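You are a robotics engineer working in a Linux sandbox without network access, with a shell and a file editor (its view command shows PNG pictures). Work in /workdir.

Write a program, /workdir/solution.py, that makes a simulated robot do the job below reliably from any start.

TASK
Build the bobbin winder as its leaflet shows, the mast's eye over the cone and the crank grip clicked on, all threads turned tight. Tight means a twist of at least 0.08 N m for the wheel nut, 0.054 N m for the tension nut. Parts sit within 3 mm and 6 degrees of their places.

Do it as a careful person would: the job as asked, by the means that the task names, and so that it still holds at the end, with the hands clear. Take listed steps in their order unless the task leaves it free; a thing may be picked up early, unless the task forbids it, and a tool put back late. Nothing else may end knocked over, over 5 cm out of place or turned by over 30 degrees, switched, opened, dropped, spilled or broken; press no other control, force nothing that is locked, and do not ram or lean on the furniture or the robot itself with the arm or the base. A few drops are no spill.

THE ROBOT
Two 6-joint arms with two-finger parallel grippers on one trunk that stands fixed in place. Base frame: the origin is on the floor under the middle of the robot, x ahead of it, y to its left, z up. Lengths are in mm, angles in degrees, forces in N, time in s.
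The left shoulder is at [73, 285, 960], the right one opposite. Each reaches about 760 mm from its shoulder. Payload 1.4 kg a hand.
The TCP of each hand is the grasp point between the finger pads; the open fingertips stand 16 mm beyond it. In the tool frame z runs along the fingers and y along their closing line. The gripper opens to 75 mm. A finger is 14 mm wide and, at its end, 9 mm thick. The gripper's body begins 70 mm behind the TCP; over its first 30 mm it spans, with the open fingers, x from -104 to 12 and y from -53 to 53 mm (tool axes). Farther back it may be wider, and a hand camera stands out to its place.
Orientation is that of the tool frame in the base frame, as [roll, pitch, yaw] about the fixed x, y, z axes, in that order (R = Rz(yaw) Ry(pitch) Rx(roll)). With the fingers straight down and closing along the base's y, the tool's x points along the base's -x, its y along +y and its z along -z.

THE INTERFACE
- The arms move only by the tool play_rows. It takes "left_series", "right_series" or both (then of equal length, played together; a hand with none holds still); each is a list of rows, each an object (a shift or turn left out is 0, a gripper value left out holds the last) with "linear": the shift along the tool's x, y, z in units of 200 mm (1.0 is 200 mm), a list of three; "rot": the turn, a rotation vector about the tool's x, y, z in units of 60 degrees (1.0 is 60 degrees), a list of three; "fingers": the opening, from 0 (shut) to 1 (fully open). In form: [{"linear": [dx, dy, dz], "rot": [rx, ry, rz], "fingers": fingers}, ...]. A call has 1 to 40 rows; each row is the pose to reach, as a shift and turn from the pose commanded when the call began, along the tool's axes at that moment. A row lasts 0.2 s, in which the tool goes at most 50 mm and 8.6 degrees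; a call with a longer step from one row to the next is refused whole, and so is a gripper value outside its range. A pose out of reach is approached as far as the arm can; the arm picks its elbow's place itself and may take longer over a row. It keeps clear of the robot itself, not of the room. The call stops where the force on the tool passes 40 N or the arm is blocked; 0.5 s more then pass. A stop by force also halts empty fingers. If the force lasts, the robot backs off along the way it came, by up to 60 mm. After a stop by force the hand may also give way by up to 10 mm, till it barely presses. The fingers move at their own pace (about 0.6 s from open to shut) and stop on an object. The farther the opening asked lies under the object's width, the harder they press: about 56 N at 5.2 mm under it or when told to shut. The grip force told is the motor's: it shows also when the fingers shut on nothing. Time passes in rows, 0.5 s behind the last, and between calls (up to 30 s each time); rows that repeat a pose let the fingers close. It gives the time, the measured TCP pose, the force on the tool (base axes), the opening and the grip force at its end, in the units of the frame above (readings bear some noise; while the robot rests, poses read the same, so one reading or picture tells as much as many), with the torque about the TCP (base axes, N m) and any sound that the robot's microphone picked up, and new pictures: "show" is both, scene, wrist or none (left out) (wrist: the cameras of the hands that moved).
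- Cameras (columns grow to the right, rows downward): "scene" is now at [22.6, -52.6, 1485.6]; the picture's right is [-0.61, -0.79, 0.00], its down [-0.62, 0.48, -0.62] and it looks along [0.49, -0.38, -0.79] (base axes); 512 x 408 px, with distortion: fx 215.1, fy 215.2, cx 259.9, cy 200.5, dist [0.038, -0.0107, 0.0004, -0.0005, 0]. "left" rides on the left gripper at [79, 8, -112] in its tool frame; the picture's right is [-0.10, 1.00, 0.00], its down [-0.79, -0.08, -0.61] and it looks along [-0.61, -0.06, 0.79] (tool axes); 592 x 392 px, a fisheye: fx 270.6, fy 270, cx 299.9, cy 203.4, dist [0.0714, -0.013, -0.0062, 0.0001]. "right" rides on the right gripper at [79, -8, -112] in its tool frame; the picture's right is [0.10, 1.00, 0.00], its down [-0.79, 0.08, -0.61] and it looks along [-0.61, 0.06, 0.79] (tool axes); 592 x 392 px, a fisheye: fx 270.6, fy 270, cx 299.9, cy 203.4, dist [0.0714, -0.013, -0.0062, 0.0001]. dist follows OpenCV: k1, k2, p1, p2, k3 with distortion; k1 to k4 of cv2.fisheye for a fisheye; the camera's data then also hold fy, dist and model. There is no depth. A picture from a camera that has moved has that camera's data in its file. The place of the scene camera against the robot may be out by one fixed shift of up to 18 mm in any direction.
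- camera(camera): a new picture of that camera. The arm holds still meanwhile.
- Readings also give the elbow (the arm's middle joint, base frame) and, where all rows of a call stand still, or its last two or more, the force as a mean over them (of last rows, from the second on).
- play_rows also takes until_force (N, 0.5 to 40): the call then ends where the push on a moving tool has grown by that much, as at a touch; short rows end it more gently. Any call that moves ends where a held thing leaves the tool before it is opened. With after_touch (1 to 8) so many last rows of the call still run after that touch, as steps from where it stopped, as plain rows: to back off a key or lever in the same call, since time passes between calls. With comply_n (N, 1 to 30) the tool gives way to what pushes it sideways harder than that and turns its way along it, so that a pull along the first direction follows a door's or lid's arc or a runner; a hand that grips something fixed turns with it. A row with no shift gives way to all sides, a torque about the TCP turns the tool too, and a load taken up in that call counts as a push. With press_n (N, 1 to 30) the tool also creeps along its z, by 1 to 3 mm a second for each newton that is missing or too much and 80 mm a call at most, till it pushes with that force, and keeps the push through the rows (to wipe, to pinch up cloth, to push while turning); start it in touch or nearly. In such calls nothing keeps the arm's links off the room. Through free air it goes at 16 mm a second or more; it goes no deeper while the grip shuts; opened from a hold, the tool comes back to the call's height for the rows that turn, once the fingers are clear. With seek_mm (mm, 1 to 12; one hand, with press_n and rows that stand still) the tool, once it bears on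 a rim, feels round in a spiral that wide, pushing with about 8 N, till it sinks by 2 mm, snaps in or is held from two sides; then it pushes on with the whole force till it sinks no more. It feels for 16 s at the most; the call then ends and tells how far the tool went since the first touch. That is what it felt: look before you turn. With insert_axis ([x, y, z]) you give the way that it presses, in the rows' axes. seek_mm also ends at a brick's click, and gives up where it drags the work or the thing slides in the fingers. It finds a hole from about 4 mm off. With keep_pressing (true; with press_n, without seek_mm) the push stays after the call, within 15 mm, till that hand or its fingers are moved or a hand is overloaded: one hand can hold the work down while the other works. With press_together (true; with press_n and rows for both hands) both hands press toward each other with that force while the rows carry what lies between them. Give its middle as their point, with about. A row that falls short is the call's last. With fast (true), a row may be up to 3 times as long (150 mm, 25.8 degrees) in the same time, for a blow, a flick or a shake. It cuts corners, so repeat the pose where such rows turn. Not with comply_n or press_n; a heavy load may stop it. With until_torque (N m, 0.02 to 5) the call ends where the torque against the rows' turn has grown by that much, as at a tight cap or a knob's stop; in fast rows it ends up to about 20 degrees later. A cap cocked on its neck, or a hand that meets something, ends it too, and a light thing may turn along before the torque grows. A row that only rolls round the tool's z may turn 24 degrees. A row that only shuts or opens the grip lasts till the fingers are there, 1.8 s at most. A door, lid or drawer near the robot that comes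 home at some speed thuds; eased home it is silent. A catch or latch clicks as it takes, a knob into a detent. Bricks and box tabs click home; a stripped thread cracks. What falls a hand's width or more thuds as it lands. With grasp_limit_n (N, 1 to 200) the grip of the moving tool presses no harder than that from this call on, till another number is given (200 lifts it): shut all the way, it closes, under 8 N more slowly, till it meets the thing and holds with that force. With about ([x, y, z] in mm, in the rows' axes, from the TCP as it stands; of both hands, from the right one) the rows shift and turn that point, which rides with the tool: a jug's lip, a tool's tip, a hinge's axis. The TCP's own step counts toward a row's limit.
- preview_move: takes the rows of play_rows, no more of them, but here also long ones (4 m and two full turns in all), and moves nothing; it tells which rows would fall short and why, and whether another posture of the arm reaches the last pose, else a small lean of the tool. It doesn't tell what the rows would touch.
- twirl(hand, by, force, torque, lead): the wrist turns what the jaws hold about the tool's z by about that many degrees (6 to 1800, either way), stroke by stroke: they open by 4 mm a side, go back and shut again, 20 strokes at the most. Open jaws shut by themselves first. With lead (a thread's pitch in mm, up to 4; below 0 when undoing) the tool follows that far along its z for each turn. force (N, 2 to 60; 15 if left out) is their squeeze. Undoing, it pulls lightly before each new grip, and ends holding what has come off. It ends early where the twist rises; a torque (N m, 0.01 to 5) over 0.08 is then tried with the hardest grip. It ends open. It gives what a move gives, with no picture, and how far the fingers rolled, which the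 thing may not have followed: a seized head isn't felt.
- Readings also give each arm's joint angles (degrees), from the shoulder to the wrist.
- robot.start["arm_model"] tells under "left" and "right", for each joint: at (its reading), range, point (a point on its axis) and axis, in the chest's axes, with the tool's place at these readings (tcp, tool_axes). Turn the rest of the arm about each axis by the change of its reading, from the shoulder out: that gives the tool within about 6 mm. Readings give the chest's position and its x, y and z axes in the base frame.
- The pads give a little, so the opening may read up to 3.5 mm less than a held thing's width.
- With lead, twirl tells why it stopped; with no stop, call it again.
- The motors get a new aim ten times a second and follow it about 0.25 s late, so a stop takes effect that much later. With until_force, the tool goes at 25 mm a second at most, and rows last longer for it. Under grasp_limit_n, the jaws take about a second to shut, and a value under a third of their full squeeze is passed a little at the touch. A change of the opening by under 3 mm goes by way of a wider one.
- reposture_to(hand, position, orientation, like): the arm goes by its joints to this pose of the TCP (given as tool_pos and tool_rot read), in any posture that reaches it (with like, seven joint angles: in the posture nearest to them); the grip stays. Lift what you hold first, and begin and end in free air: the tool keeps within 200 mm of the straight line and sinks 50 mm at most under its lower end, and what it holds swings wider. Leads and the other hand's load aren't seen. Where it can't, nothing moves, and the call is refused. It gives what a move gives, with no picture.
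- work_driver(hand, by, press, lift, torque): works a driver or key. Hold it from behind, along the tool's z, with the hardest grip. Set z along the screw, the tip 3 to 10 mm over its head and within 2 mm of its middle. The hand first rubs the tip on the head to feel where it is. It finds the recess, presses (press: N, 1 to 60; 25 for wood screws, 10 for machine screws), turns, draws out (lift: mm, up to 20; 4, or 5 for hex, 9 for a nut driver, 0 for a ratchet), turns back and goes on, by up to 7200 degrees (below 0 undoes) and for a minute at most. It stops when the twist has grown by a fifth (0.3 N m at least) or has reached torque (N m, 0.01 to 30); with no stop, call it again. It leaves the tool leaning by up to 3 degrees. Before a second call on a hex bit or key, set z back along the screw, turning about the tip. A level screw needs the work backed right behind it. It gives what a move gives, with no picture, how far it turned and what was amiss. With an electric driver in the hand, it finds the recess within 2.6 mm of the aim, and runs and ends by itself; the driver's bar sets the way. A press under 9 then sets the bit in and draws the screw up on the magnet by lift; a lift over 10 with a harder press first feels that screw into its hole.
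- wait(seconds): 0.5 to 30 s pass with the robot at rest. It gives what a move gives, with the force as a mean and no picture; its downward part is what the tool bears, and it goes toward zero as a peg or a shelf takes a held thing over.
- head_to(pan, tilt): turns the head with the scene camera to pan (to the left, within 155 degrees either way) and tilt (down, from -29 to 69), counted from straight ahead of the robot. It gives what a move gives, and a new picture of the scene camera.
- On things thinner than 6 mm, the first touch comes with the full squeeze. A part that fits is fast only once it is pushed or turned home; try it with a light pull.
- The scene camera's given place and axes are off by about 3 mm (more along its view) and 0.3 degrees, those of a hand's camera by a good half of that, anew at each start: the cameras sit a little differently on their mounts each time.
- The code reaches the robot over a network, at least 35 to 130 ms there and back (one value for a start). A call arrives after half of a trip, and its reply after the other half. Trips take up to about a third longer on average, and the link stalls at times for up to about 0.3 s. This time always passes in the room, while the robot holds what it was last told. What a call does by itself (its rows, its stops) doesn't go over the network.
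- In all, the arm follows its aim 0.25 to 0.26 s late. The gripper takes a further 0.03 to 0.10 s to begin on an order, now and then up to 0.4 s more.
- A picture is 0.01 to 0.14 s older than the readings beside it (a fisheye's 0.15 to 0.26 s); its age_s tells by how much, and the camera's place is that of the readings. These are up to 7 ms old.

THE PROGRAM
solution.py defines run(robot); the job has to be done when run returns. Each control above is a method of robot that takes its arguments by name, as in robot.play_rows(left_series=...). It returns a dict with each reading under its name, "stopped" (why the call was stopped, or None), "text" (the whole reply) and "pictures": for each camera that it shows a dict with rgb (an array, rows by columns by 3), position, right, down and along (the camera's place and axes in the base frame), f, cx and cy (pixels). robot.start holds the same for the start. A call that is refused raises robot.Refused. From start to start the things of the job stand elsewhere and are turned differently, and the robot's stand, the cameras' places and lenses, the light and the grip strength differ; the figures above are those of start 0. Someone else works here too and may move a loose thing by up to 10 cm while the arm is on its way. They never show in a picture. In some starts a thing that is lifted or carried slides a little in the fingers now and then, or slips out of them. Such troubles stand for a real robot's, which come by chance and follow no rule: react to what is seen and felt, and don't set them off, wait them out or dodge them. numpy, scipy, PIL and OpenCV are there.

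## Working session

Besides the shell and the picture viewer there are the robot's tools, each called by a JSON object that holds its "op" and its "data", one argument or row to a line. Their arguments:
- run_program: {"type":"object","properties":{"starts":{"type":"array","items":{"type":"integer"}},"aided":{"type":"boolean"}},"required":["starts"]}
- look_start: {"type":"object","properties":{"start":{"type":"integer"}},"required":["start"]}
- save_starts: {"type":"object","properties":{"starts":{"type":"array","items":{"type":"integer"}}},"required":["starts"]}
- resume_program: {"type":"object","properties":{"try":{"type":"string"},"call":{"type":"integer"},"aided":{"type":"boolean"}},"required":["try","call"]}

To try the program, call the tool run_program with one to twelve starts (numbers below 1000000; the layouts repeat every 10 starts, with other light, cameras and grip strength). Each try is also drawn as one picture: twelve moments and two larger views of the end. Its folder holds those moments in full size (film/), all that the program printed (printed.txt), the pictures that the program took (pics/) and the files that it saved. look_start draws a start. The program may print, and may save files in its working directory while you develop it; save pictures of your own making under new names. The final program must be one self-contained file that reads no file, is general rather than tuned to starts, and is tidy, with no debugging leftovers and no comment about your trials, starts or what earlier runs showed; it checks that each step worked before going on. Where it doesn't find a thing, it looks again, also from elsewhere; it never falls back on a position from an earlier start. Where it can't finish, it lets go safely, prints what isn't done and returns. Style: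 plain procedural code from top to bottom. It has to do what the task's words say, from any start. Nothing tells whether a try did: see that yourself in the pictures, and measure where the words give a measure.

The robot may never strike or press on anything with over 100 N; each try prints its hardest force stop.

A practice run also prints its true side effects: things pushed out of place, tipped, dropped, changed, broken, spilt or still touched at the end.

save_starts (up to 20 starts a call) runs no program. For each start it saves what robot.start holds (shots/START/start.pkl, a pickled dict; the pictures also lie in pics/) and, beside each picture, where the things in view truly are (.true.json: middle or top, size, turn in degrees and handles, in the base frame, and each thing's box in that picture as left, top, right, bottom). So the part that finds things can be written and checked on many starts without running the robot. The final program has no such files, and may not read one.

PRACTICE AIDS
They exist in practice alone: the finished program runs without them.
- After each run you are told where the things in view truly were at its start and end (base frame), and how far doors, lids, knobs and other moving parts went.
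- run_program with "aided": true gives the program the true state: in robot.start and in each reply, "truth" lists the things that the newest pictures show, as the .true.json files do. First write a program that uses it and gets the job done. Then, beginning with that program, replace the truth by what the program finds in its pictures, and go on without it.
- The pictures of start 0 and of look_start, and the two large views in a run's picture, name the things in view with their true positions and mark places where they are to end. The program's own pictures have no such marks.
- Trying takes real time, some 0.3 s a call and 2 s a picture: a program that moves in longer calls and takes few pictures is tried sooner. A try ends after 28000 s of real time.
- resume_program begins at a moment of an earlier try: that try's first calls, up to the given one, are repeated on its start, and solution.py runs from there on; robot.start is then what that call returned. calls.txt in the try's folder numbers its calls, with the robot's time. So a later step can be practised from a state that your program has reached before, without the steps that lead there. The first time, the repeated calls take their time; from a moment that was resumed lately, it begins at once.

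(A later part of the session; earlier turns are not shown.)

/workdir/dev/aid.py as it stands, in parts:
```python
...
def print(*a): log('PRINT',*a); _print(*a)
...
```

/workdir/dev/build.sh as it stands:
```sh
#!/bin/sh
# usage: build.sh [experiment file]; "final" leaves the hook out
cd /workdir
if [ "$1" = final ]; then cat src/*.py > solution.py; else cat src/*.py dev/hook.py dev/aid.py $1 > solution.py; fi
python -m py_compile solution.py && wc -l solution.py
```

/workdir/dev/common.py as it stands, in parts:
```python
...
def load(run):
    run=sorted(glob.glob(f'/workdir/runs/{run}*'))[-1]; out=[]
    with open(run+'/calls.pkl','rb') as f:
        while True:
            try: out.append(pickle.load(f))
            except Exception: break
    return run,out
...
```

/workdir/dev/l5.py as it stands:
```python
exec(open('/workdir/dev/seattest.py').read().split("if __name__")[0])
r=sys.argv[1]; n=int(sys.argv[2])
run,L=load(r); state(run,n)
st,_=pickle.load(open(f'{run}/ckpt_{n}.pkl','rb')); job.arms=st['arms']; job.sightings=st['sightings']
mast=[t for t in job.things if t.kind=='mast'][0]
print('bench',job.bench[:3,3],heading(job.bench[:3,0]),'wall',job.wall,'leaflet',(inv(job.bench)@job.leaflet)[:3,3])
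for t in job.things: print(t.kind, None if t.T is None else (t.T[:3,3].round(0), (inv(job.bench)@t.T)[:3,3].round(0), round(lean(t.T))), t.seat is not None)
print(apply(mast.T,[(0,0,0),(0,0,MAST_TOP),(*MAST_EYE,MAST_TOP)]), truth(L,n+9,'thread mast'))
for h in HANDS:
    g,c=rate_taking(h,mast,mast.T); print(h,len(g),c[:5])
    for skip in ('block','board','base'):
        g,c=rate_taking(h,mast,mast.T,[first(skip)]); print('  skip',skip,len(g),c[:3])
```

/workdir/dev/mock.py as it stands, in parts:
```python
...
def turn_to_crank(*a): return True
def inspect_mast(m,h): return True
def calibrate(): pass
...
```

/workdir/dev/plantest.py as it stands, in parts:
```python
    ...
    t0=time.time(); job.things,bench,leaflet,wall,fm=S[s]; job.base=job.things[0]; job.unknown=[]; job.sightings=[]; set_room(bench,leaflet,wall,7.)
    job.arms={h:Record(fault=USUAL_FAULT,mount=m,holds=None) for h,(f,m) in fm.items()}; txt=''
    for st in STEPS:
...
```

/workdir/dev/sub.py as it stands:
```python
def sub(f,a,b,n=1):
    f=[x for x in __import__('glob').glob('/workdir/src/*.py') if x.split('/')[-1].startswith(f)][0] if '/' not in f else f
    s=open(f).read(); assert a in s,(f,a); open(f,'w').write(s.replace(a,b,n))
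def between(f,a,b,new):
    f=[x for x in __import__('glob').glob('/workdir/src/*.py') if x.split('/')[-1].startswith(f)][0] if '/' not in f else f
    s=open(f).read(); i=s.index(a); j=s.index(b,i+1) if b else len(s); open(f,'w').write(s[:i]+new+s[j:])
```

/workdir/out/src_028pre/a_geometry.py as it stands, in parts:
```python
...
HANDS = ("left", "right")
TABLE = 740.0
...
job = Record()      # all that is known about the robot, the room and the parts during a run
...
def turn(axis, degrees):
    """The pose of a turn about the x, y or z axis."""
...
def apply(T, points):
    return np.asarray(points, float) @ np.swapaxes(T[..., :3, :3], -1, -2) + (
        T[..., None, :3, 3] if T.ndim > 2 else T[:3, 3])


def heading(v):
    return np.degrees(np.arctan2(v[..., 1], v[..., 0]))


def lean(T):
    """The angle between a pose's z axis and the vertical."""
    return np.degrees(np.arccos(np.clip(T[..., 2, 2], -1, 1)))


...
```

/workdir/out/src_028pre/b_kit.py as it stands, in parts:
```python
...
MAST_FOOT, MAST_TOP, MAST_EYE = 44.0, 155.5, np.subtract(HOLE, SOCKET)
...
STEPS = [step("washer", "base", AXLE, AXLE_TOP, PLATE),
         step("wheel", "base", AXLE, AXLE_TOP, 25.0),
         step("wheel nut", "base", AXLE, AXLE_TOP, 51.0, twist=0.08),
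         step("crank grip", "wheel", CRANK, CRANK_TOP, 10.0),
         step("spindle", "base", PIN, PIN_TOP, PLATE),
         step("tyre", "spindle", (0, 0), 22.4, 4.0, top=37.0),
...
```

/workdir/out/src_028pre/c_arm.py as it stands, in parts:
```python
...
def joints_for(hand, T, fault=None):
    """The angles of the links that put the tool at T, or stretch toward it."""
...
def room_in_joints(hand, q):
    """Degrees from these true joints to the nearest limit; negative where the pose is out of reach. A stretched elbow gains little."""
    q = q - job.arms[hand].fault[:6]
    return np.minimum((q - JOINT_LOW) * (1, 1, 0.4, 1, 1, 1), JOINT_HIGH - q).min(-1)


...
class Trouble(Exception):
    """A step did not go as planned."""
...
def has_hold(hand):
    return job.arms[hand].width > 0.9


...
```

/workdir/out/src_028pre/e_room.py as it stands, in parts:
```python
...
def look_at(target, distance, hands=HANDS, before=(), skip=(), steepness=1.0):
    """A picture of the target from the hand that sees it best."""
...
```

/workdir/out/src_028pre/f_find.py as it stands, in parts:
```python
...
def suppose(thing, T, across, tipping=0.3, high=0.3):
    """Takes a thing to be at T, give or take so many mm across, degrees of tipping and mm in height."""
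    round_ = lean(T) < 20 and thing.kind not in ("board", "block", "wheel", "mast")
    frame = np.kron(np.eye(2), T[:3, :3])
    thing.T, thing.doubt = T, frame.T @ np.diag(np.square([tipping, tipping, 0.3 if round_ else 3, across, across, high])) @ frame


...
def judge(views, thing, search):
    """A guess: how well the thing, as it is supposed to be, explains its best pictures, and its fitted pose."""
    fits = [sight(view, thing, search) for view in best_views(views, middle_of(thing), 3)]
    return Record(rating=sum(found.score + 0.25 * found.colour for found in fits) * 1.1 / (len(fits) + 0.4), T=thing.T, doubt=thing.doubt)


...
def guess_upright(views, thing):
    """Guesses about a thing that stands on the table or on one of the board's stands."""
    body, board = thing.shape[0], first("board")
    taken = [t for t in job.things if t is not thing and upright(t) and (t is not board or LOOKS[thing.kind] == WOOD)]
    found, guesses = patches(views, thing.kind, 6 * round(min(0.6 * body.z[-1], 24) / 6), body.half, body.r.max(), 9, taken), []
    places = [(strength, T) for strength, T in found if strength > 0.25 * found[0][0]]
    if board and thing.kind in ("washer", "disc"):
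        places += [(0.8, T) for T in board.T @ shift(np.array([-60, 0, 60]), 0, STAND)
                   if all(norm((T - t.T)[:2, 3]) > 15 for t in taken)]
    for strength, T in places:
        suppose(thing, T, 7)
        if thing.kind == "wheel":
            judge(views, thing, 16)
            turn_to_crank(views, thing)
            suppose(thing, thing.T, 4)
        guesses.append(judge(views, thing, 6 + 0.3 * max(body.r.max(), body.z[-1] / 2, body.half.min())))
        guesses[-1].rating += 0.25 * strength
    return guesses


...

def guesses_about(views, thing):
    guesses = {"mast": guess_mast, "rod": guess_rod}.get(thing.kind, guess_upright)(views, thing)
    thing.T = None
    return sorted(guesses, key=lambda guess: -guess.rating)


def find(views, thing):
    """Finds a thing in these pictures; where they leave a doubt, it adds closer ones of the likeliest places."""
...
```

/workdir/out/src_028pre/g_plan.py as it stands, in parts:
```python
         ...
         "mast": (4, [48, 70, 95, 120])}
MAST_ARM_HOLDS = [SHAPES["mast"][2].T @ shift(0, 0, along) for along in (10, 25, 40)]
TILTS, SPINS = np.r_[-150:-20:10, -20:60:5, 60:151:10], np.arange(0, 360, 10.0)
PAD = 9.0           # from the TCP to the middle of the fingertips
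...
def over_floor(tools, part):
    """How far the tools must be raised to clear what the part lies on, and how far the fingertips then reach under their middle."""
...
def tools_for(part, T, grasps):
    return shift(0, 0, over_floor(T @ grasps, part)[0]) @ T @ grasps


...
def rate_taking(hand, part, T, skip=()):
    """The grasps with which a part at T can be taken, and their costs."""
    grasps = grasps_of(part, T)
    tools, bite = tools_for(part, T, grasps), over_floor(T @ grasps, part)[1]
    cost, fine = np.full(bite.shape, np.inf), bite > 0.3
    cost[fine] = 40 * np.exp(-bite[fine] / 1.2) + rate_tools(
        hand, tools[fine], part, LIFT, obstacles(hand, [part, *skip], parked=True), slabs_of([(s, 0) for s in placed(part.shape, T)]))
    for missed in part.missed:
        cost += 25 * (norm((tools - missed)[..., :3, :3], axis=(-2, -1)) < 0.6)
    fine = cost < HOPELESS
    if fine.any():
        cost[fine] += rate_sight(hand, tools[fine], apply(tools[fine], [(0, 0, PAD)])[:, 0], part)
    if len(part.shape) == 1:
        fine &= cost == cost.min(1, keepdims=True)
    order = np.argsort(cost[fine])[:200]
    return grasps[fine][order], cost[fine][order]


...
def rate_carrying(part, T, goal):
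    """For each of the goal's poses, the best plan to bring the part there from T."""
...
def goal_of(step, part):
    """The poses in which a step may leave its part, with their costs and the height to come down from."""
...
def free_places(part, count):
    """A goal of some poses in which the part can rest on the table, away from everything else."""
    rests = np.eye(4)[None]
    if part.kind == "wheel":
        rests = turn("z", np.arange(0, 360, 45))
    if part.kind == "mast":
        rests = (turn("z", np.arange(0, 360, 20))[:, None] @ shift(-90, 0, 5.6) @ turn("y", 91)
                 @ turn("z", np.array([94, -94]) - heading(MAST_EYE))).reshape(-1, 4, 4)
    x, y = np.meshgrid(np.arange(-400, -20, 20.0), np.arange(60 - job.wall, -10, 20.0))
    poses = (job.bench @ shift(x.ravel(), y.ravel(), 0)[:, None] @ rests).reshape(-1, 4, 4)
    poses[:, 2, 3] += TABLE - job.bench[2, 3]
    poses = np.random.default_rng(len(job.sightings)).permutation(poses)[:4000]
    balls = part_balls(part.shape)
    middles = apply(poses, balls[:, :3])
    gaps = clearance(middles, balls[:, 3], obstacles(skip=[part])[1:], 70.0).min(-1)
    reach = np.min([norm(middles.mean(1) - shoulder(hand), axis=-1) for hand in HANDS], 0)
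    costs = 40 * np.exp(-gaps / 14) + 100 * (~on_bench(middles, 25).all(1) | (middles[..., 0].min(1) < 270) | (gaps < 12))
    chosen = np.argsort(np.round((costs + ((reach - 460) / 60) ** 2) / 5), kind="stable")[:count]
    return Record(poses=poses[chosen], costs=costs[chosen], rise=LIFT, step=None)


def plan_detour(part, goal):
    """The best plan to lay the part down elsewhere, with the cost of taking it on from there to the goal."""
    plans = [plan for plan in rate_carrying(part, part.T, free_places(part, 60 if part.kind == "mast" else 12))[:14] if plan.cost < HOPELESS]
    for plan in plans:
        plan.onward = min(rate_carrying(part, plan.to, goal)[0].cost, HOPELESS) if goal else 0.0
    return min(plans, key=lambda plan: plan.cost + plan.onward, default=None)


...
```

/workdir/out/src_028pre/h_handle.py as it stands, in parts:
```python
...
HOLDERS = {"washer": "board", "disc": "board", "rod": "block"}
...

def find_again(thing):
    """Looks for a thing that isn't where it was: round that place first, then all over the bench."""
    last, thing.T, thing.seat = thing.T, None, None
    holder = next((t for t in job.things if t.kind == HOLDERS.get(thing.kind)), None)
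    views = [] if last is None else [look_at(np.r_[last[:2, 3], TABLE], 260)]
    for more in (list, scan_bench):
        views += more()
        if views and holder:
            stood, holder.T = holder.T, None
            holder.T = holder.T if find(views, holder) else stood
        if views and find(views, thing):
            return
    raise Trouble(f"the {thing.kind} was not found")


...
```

View /workdir/out/a.png

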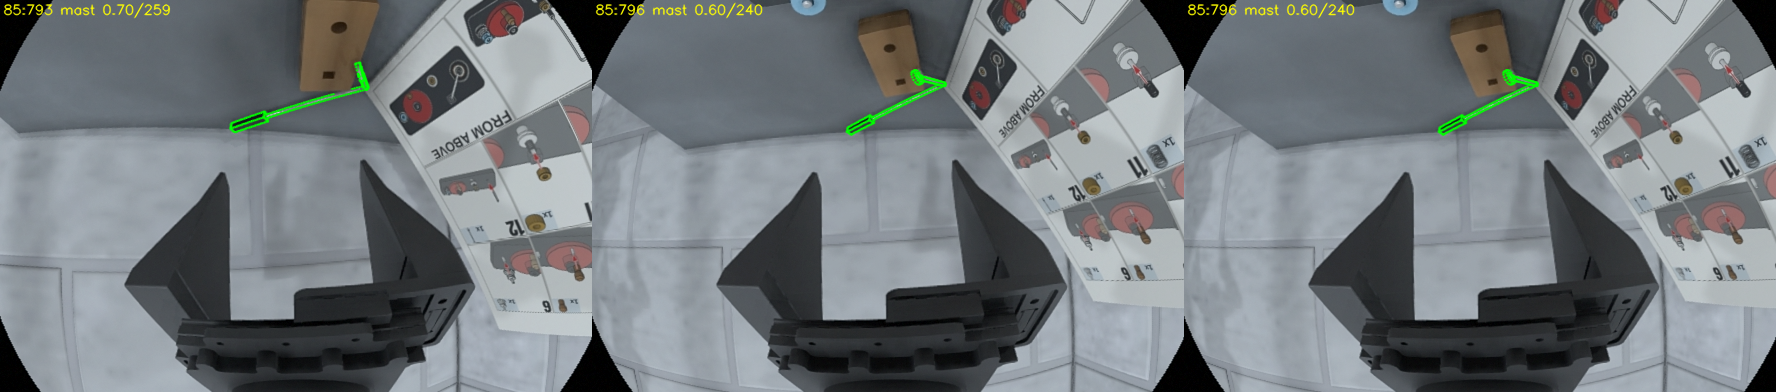

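```bash
cd /workdir; sed -i 's/job.arms={h:Record(fault=USUAL_FAULT,mount=m,holds=None) for h,(f,m) in fm.items()}; txt=/[setattr(t,"missed",[]) or setattr(t,"shape",SHAPES[t.kind]) for t in job.things]; job.arms={h:Record(fault=USUAL_FAULT,mount=m,holds=None) for h,(f,m) in fm.items()}; txt=/' dev/plantest.py; python dev/plantest.py 35 39; cat >> dev/l5.py <<'E'
for h in HANDS:
    g,c=rate_taking(h,mast,mast.T)
    for gg,cc in list(zip(g,c))[:5]:
        T=tools_for(mast,mast.T,gg); print(h,cc,'pad',apply(gg,(0,0,PAD)),'lean',lean(T),'q',joints_for(h,T),'room',room_in_joints(h,joints_for(h,T)),over_floor(mast.T@gg,mast))
pl=rate_carrying(mast,mast.T,free_places(mast,60)); print([round(p.cost) for p in pl[:10] if p.cost<1e4])
print(job.arms['left'].fault,job.arms['right'].fault)
E
python dev/l5.py 027_start85 790 | tail -8
```

```text
  skip block 0 []
  skip board 0 []
  skip base 0 []
left 142.41697515709365 pad [-39.58 -27.35 155.5 ] lean 122.23009975789259 q [-14.43  70.88  61.2   -9.67   1.58  44.81] room 12.853201817528529 (np.float64(6.538240770177822), np.float64(3.0))
left 161.3801744396368 pad [-38.67 -26.72 155.5 ] lean 114.76490587279231 q [-16.23  70.92  70.31 -25.86  10.23  54.96] room 16.49961380957803 (np.float64(2.187873410166958), np.float64(6.477972865013726))
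left 162.6182655127787 pad [-39.15 -27.05 155.5 ] lean 117.91572987487625 q [-14.87  70.83  67.65 -20.28   4.93  54.72] room 15.433386650392698 (np.float64(2.0172906433044773), np.float64(6.477972865013726))
[]
[ 2.08 -1.35  1.07 -0.06  0.97  3.49  0.01  0.16  0.07  3.51  0.29 -0.59  0.11 -0.19] [ 2.56 -1.34  0.4  -4.87 -1.34 -2.63 -0.13  0.04 -0.15 -0.03  0.58  1.65 -0.29 -0.38]Traceback (most recent call last):
  File "/workdir/dev/plantest.py", line 11, in <module>
    goal=goal_of(st,part); h=hindrance(part)
  File "/workdir/src/g_plan.py", line 152, in goal_of
    yaws = np.array([yaw for yaw in (0, 90, 180, 270) if yaw not in part.wrong_yaws[-1:]])
                                                                    ^^^^^^^^^^^^^^^
AttributeError: 'types.SimpleNamespace' object has no attribute 'wrong_yaws'
```

```bash
cd /workdir; python - <<'E'
exec(open('dev/sub.py').read())
sub('g','for along in (10, 25, 40)]','for along in (10, 25, 40, 62)]')
sub('g','''                 @ turn("z", np.array([94, -94]) - heading(MAST_EYE))).reshape(-1, 4, 4)
''','''                 @ turn("z", np.array([94, -94, 120, -120]) - heading(MAST_EYE))).reshape(-1, 4, 4)
''')
E
sed -i 's/setattr(t,"missed",\[\]) or/setattr(t,"missed",[]) or setattr(t,"wrong_yaws",[]) or/' dev/plantest.py
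cat >> dev/l5.py <<'E'
print(apply(free_places(mast,8).poses,[(*MAST_EYE,MAST_TOP)])[:,0,2])
for k in range(4):
    job.sightings=job.sightings[:-1]; t0=time.time(); d=plan_detour(mast,goal_of(STEPS[-1],mast)); print(d and (d.hand,d.cost,d.onward,apply(d.to,(*MAST_EYE,MAST_TOP)),apply(d.grasp,(0,0,PAD))),time.time()-t0)
E
python dev/l5.py 027_start85 790 | tail -22
```

```text
 [761.93 100.45 741.56]
 [701.45 105.61 769.57]] {'name': 'thread mast', 'centre': [716.0, 6.0, 759.0], 'size': [66.0, 49.0, 158.0], 'yaw': -5.0, 'tilt': 92, 'foot_top_z': [726.0, 792.0]}
left 14 [34.21 45.46 63.34 64.29 94.98]
  skip block 27 [26.59 37.14 46.71]
  skip board 14 [34.21 45.46 63.34]
  skip base 18 [28.19 29.13 45.46]
right 0 []
  skip block 2 [ 96.95 140.14]
  skip board 0 []
  skip base 0 []
left 34.21175164121269 pad [-57.68 -39.85 155.5 ] lean 122.23009975789259 q [-14.78  65.34  71.27 -14.2    1.88  45.  ] room 16.88294575814109 (np.float64(3.7429337954619086), np.float64(2.5252967771536987))
left 45.45900311337471 pad [-58.06 -40.12 155.5 ] lean 125.77866144023237 q [-13.64  66.52  65.97  -6.52  -2.58  44.34] room 14.762142619092685 (np.float64(3.5662171082811938), np.float64(2.7196739739190434))
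left 63.3435048922113 pad [-57.68 -39.85 155.5 ] lean 120.92300870439024 q [-13.88  65.43  73.75 -18.1   -0.01  54.36] room 17.87518520713406 (np.float64(3.730712925713192), np.float64(1.2941611203342518))
left 64.28835383228994 pad [-57.25 -39.55 155.5 ] lean 117.91572987487625 q [-15.25  65.12  77.08 -23.98   5.26  54.9 ] room 19.20527983267728 (np.float64(3.9310921904217366), np.float64(1.0739314044897128))
left 94.9771006827726 pad [-58.39 -40.34 155.5 ] lean 131.49781653824223 q [-13.99  69.74  54.19   7.8   -3.17  34.72] room 10.051526177481604 (np.float64(3.1329504622483455), np.float64(4.312935726882756))
[35, 36, 39, 54, 98, 99, 874, 945, 3314, 3375]
[ 2.08 -1.35  1.07 -0.06  0.97  3.49  0.01  0.16  0.07  3.51  0.29 -0.59  0.11 -0.19] [ 2.56 -1.34  0.4  -4.87 -1.34 -2.63 -0.13  0.04 -0.15 -0.03  0.58  1.65 -0.29 -0.38]
[747.55 776.31 747.55 747.55 776.31 747.55 747.55 776.31]
('left', np.float64(35.439352104134855), np.float64(16.023975130375373), array([443.9 , -12.78, 776.31]), array([-57.68, -39.85, 155.5 ])) 18.39773392677307
('left', np.float64(36.82955341742743), np.float64(12.883485644024905), array([422.8 , -34.81, 776.31]), array([-57.68, -39.85, 155.5 ])) 13.099729299545288
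('left', np.float64(97.96676335913824), np.float64(12.60119973683475), array([396.36,  36.27, 776.31]), array([-58.39, -40.34, 155.5 ])) 7.959775686264038
('left', np.float64(56.3179944412787), np.float64(40.835448620973736), array([387.33,  72.07, 776.31]), array([-58.06, -40.12, 155.5 ])) 5.9449849128723145
```

```bash
cd /workdir; cat > dev/w.py <<'E'
exec(open('/workdir/dev/common.py').read())
import collections
out=[]
for r in sorted(glob.glob('runs/02[3457]_*')):
    run,L=load(r[5:]); ws=[]
    for e in L:
        if e[0]=='call' and e[2]=='play_rows':
            for h in HANDS:
                rows=e[3].get(h+'_series')
                if rows and rows[-1].get('fingers')==0 and e[4][h+'_grip_width']<3.2: ws.append(e[4][h+'_grip_width'])
    print(r,ws)
E
python dev/w.py
```

```text
runs/023_start50 []
runs/023_start51 []
runs/023_start52 []
runs/023_start53 [0.0, 2.3, 2.3]
runs/023_start54 []
runs/023_start57 [2.2, 2.3]
runs/024_start60 []
runs/024_start62 []
runs/024_start63 []
runs/024_start64 []
runs/024_start67 []
runs/025_start70 [1.8, 2.3, 0.0, 0.0]
runs/025_start72 []
runs/025_start74 [2.3, 0.0, 1.8, 2.1, 2.2, 2.5]
runs/025_start76 [0.1, 2.2, 2.2, 2.2, 2.2, 2.3, 2.2]
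runs/025_start78 [2.4, 2.2, 2.3]
runs/027_start80 []
runs/027_start81 [2.3, 2.4, 2.5]
runs/027_start82 [2.2, 2.0]
runs/027_start83 [2.3, 2.4]
runs/027_start84 [2.3, 2.1]
runs/027_start85 []
runs/027_start86 [0.3, 0.0, 0.1, 0.1, 0.2, 0.1, 0.2]
runs/027_start87 [2.3, 2.2, 2.1]
runs/027_start88 [2.1]
runs/027_start89 []
```

```bash
cd /workdir; python - <<'E'
exec(open('dev/sub.py').read())
sub('c','job.arms[hand].width > 0.9','job.arms[hand].width > 0.7')
sub('g','''    for missed in part.missed:
''','''    cost += (norm(apply(grasps, [(0, 0, PAD)])[..., 0, :2], axis=-1) / 20) ** 2
    for missed in part.missed:
''')
sub('f','''def guesses_about(views, thing):
    guesses = {"mast": guess_mast, "rod": guess_rod}.get(thing.kind, guess_upright)(views, thing)
    thing.T = None
    return sorted(guesses, key=lambda guess: -guess.rating)
''','''def guesses_about(views, thing):
    """Guesses about a thing, best first; one beyond the tape is likelier to be a part of the other kit."""
    guesses = {"mast": guess_mast, "rod": guess_rod}.get(thing.kind, guess_upright)(views, thing)
    thing.T = None
    return sorted(guesses, key=lambda guess: np.clip((inv(job.bench) @ guess.T)[1, 3] / 400, 0, 0.2) - guess.rating)
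''')
between('h','def find_again(thing):','def inspect_mast','''def check_holder(views, holder):
    """Looks whether the board or the block has been moved."""
    stood = holder.T
    if stood is not None:
        suppose(holder, stood, 4)
        if judge(views, holder, 8).rating > 0.62:
            return
    holder.T = None
    holder.T = holder.T if find(views, holder) else stood


def find_again(thing):
    """Looks for a thing that isn't where it was: round that place first, then all over the bench."""
    last, thing.T, thing.seat = thing.T, None, None
    holder = next((t for t in job.things if t.kind == HOLDERS.get(thing.kind)), None)
    views = [] if last is None else [look_at(np.r_[last[:2, 3], TABLE], 260)]
    for more in (list, scan_bench):
        views += more()
        if views and holder:
            check_holder(views, holder)
        if views and find(views, thing):
            return
    raise Trouble(f"the {thing.kind} was not found")


''')
sub('h','''        suppose(thing, thing.T, 4)
        for _ in range(2):''','''        suppose(thing, thing.T, 4, 2 if thing.kind == "rod" else 0.3)
        for _ in range(2):''')
E
cat dev/aid.py; cat dev/mock.py | head -60; dev/build.sh; timeout 550 python dev/plantest.py 35 39
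```

```text
NAMES={'washer':'thrust washer','wheel':'drive wheel','wheel nut':'wheel nut','crank grip':'crank grip','spindle':'winder spindle','tyre':'rubber tyre','bobbin':'plastic bobbin','disc':'tension disc0','disc2':'tension disc1','spring':'tension spring','tension nut':'tension nut','rod':'cone rod','seat':'cone seat','cone':'winding cone'}
def true_base():
    b=job.robot.truth.get('winder base'); return b and shift(*b['centre'][:2],TABLE)@turn('z',b['yaw'])
def true_of(part,origin=None):
    if true_base() is None or where(part) is None: return None
    n=NAMES.get(part.kind,'thread mast').rstrip('0'); off=true_base()@inv(job.base.T); p=apply(off,where(part)[:3,3])
    ts=[t for t in job.robot.newest if t['name']==n]
    if not ts: return None
    t=min(ts,key=lambda t:norm(np.array(t['centre'])-p)); c=apply(inv(true_base()),t['centre'])
    c=c-[0,0,t['size'][2]/2] if part.kind!='mast' else c-(inv(job.base.T)@where(part))[:3,:3]@[-29,-20.5,79]
    return np.r_[c-(0 if origin is None else origin),t['tilt']].round(1)
def inb(T): return (inv(job.base.T)@T)[:3,3]
def tl(T): return int(round((180-lean(T))*np.sign(-T[2,0])))
def wrapf(name,after=None,before=None):
    f=globals()[name]
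    def g(*a,**k):
        if before: before(*a,**k)
        r=f(*a,**k)
        if after: after(r,*a,**k)
        return r
    globals()[name]=g
def caller(n=3): return _sys._getframe(n).f_code.co_name
def _m(r,w,touching=False):
    part=w.part
    log('  touch' if touching else '  near',r.round(1),'true',true_of(part,inb(mouth_of(w.step))),'slip',step_of(inv(part.grasped)@part.in_hand)[3:].round(1),'sc',job.hs,job.bs,*(['SLID',part.slid] if part.slid else []))
wrapf('measure',_m)
wrapf('sight_held',lambda r,*a,**k:setattr(job,'hs',round(r.score,2)))
wrapf('sight_base',lambda r,*a,**k:setattr(job,'bs',round(r.score,2)))
wrapf('pick',lambda r,hand,part,G,lift=True:log(' picked w',job.arms[hand].width,'sc',getattr(job,'hs',0),'slip',step_of(inv(part.grasped)@part.in_hand).round(1),'err',true_of(part,inb(where(part))),*(['SLID',part.slid] if part.slid else [])),lambda hand,part,G,lift=True:log(' pick',part.kind,hand,'tilt',tl(part.T@G),'at',G[:3,3].round(0)))
def _ft(r,view,thing,search=0.):
    if caller(3)=='approach' or caller(4)=='inspect': log('  see',thing.kind,'pick' if caller(3)=='approach' else 'insp',r.score,r.colour,(r.T-thing.T)[:3,3].round(1))
wrapf('fit_thing',_ft)
wrapf('find',lambda r,views,th:log(' find',th.kind,r,len(views),true_of(th,inb(th.T)) if r else ''))
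wrapf('inspect_mast',lambda r,m,h:log(' inspect mast',r,true_of(m,inb(m.T))))
wrapf('find_again',None,lambda th:log(' FIND AGAIN',th.kind))
wrapf('lay_down',lambda r,hand,part,T:log(' laid',part.kind,T[:3,3].round(0),'err',true_of(part,inb(T))))
wrapf('is_seated',lambda r,part,step,views:log(' seated',r,len(views),'seen',None if part.T is None else (inb(part.T)-inb(mouth_of(step))-[0,0,step.rest-step.mouth]).round(1),'true',true_of(part,inb(mouth_of(step))+[0,0,step.rest-step.mouth])))
wrapf('lower_cone',lambda r,w:log('  cone lowered',r))
wrapf('sight_rod',lambda r,v:log('   rod top',(inb(first('rod').T@shift(0,0,85))-[*HOLE,91]).round(1),'true',true_of(first('rod'),np.array([*HOLE,6]))))
_call0=call
def call(control,**k):
    try: return _call0(control,**k)
    except Trouble as t: log('  REFUSED',t); raise
def _tk0(hand): job.tk=(job.arms[hand].q,job.robot.last['clock'])
def _tk1(r,hand):
    d=job.arms[hand].q-job.tk[0]
    if abs(d).max()>0.35: log('  takeover moved',d.round(1),job.robot.last['clock']-job.tk[1])
wrapf('take_over',_tk1,_tk0)
wrapf('plan_work',lambda w,*a:log(' work yaw',w.yaw,'stroke',w.stroke,'tilt',tl(tool_over(w,UP))))
wrapf('sight_crank',lambda r,v,a:log('   crank',r,heading(first('wheel').seat[:3,0])))
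wrapf('eye_is_over_cone',lambda r,m:log(' eye',r,heading(m.seat[:3,0])))
wrapf('has_entered',lambda r,w:log('  in?',r,foot_of(w).round(1)))
wrapf('rub',lambda r,w,m,rad,*a:log('  rub',np.round(m[:2],1),rad,foot_of(w).round(1)))
wrapf('lower',lambda r,w:log('  lowered',r))
wrapf('catches',lambda r,w,m:log('  catches',r))
wrapf('withdraw',None,lambda w:log('  withdraw'))
wrapf('bear_down',lambda r,w,n:log('  push',n,foot_of(w).round(1)))
def _o(r,w,place,to,*a,**k):
    if to>0: log('  stroke',round(turned_by(w)),'M',r[w.hand+'_moment'][2],'w',job.arms[w.hand].width,'z',foot_of(w)[2],'STOP' if r['stopped'] else '')
wrapf('swing',_o)
def _c(r,control,**k):
    s=[l for l in sounds() if l.strip() and 'picture' not in l]
    if r.get('stopped') and 'until_torque' not in k or any(w in r['text'] for w in ('click','thud','crack','heard','sound')): log('  TEXT',r.get('stopped'),s)
wrapf('call',_c)
def _sr(views):
    for h in HANDS: log(h,job.arms[h].fault.round(1),sum(s.hand==h and s.site is not None for s in job.sightings))
    if true_base() is not None: log('base off',step_of(inv(true_base())@job.base.T),'wall',job.wall)
wrapf('survey_room',_sr)
wrapf('find_parts',lambda r,v:checkpoint('survey'))
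wrapf('fit_on',lambda r,part,step:log('RESULT',step.kind,r,'cpu',int(_time.process_time())),lambda part,step:log('STEP',step.kind,job.attempt))
wrapf('do_step',lambda r,step:checkpoint(step.kind))
_print=print
def print(*a): log('PRINT',*a); _print(*a)
_QUIET|={'<listcomp>'}
_fit2=fit
def _sv(r,view,part,touching=False): save('fit',view.n,part.kind,r.T,r.T,r.score,r.count,view.T,[])
wrapf('sight_held',_sv)
"""shape test of the handling code with a robot that follows exactly and fits that always agree"""
exec(open('/workdir/dev/common.py').read())
run_,L=load(sys.argv[1]); v0=get_view(run_,L,[e[1] for e in L if e[0]=='view' and e[2]['hand']][3])
ck=sorted(glob.glob(run_+'/ckpt*'),key=lambda f:int(f.split('_')[-1][:-4]))[0]
st,truth=pickle.load(open(ck,'rb')); vars(job).update(st); job.rng=np.random.default_rng(0); job.things=[t for t in job.things]
for t in job.things: t.shape=SHAPES[t.kind]; t.done=False; t.wrong_yaws=[]
class R:
    Refused=KeyError; n=0; tq=0; w={'left':75,'right':75}; pics=0; A={}
    def reposture_to(s,**k): return s.play_rows()
    def play_rows(s,**k):
        s.n+=1; r={'text':'','stopped':None}
        for h,a in job.arms.items():
            f=k.get(h+'_series',[{}])[-1].get('fingers')
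            if f is not None:
                near=a.holds or min((t for t in job.things if t.kind in GRIPS and t.T is not None),key=lambda t:norm(part_balls(placed(t.shape,t.T))[:,:3]-apply(tool(h),(0,0,PAD)),axis=1).min()+(20*t.done))
                s.w[h]=75*f if f else GRIPS[near.kind][0]
            A=a.aim if h+'_series' not in k or 'linear' not in k[h+'_series'][0] else tool_at(h,joints_for(h,a.aim,AS_READ)-DROOP-FRICTION*a.way,AS_READ); A=s.A.setdefault(h,A) if h+'_series' not in k or 'linear' not in k[h+'_series'][0] else A; s.A[h]=A
            r[h+'_tool_rot']=Rotation.from_matrix(A[:3,:3]).as_euler('xyz',degrees=True); r[h+'_tool_pos']=A[:3,3]; r[h+'_grip_width']=s.w[h]; r[h+'_joint angles']=[0]*7
            if a.holds and a.holds.kind=='crank grip': r['text']='heard: snap'
        if 'until_torque' in k: s.tq+=1; r['stopped']='twist' if s.tq%6>3 else None
        return r
job.robot=R(); job.reply=job.robot.play_rows()
def look(hand):
    job.robot.pics+=1; return view_of(dict(rgb=v0.rgb,position=(0,0,0),right=(1,0,0),down=(0,1,0),along=(0,0,1),**v0.lens),hand)
def fit(view,shape,T,spread,search=0.,cover=(),guesses=None): return Record(T=T,info=np.eye(6),score=.9,count=200,view=view)
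def likeness(t,k): return np.ones(t.shape[:-1])
def turn_to_crank(*a): return True
def inspect_mast(m,h): return True
def calibrate(): pass
_c=catches
def catches(w,m): _c(w,m); return True
_tb=turned_by
def turned_by(w): return _tb(w)*(0.2 if sys._getframe(1).f_code.co_name=='tighten' else 1)
_me=measure
def measure(w,t=False):
    f=_me(w,t); return f-[0,0,20] if sys._getframe(1).f_code.co_name=='tighten' else f
_p=pick
def pick(hand,part,G,lift=True): print('  pick',part.kind,hand,end=''); _p(hand,part,G,lift)
_y=loaded
def loaded(hand,tools,point,forces): return joints_for(hand,pose(place=forces*2*UP*(sys._getframe(2).f_code.co_name not in('pick','lay_down','catches')))@tools)
for step in STEPS:
    t=time.time(); do_step(step); print(' |',step.kind,job.robot.n,job.robot.pics,f'{time.time()-t:.0f}s')
recover(); [park(h) for h in HANDS]
2504 solution.py
35 37s  | washer: l14 t20/20 | wheel: l9 t35/35 | wheel nut: l4 t10/10 range230 | crank grip: l8 t15/15 | spindle: l4 t20/20 | tyre: (129) VIA r38 t50/50 l4 t20/20 | bobbin: r17 t45/45 | disc: l8 t15/15 | disc: l11 t20/20 | spring: l7 t15/15 | tension nut: l5 t-5/-5 range240 | rod: l5 t41/40 | seat: l5 t-10/-10 | cone: r12 t55/55 | mast: (inf) VIA l59 t58/53 l12 t41/-50
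39 41s  | washer: l14 t25/25 | wheel: (106) VIA r11 t45/45 l5 t15/15 | wheel nut: l5 t10/10 range210 | crank grip: l8 t15/15 | spindle: l4 t15/15 | tyre: l5 t20/20 | bobbin: l21 t45/45 | disc: l9 t25/25 | disc: l11 t25/25 | spring: l16 t45/45 | tension nut: l19 t30/30 range120 | rod: ASIDE mast r101 t65/-52 l7 t50/50 | seat: l9 t40/40 | cone: l11 t45/45 | mast: (53) VIA l5 t19/32 r23 t-21/70
```

```bash
cd /workdir; sed -i 's/t.wrong_yaws=\[\]$/t.wrong_yaws=[]; t.missed=[]/' dev/mock.py; timeout 570 python dev/mock.py 024_start64 2>&1 | tail -22; cp -r src out/src_028
```

```text
  pick washer left | washer 22 8 2s
  pick mast right  pick wheel left | wheel 63 22 5s
  pick wheel nut left | wheel nut 102 33 2s
  pick crank grip left | crank grip 119 41 2s
  pick spindle left | spindle 137 50 2s
  pick tyre left | tyre 154 58 2s
  pick bobbin left | bobbin 170 66 2s
  pick disc left | disc 188 74 2s
  pick disc left | disc 206 82 2s
  pick spring left | spring 223 90 1s
  pick tension nut left | tension nut 266 101 1s
  pick rod left | rod 284 110 2s
  pick seat left | seat 307 118 2s
  pick cone left | cone 324 129 1s
  pick mast rightTrying the mast again: the mast didn't go on
Trying the mast again: the mast didn't go on
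  pick mast rightTrying the mast again: the mast didn't go on
Trying the mast again: the mast didn't go on
  pick mast left | mast 636 213 57s
```

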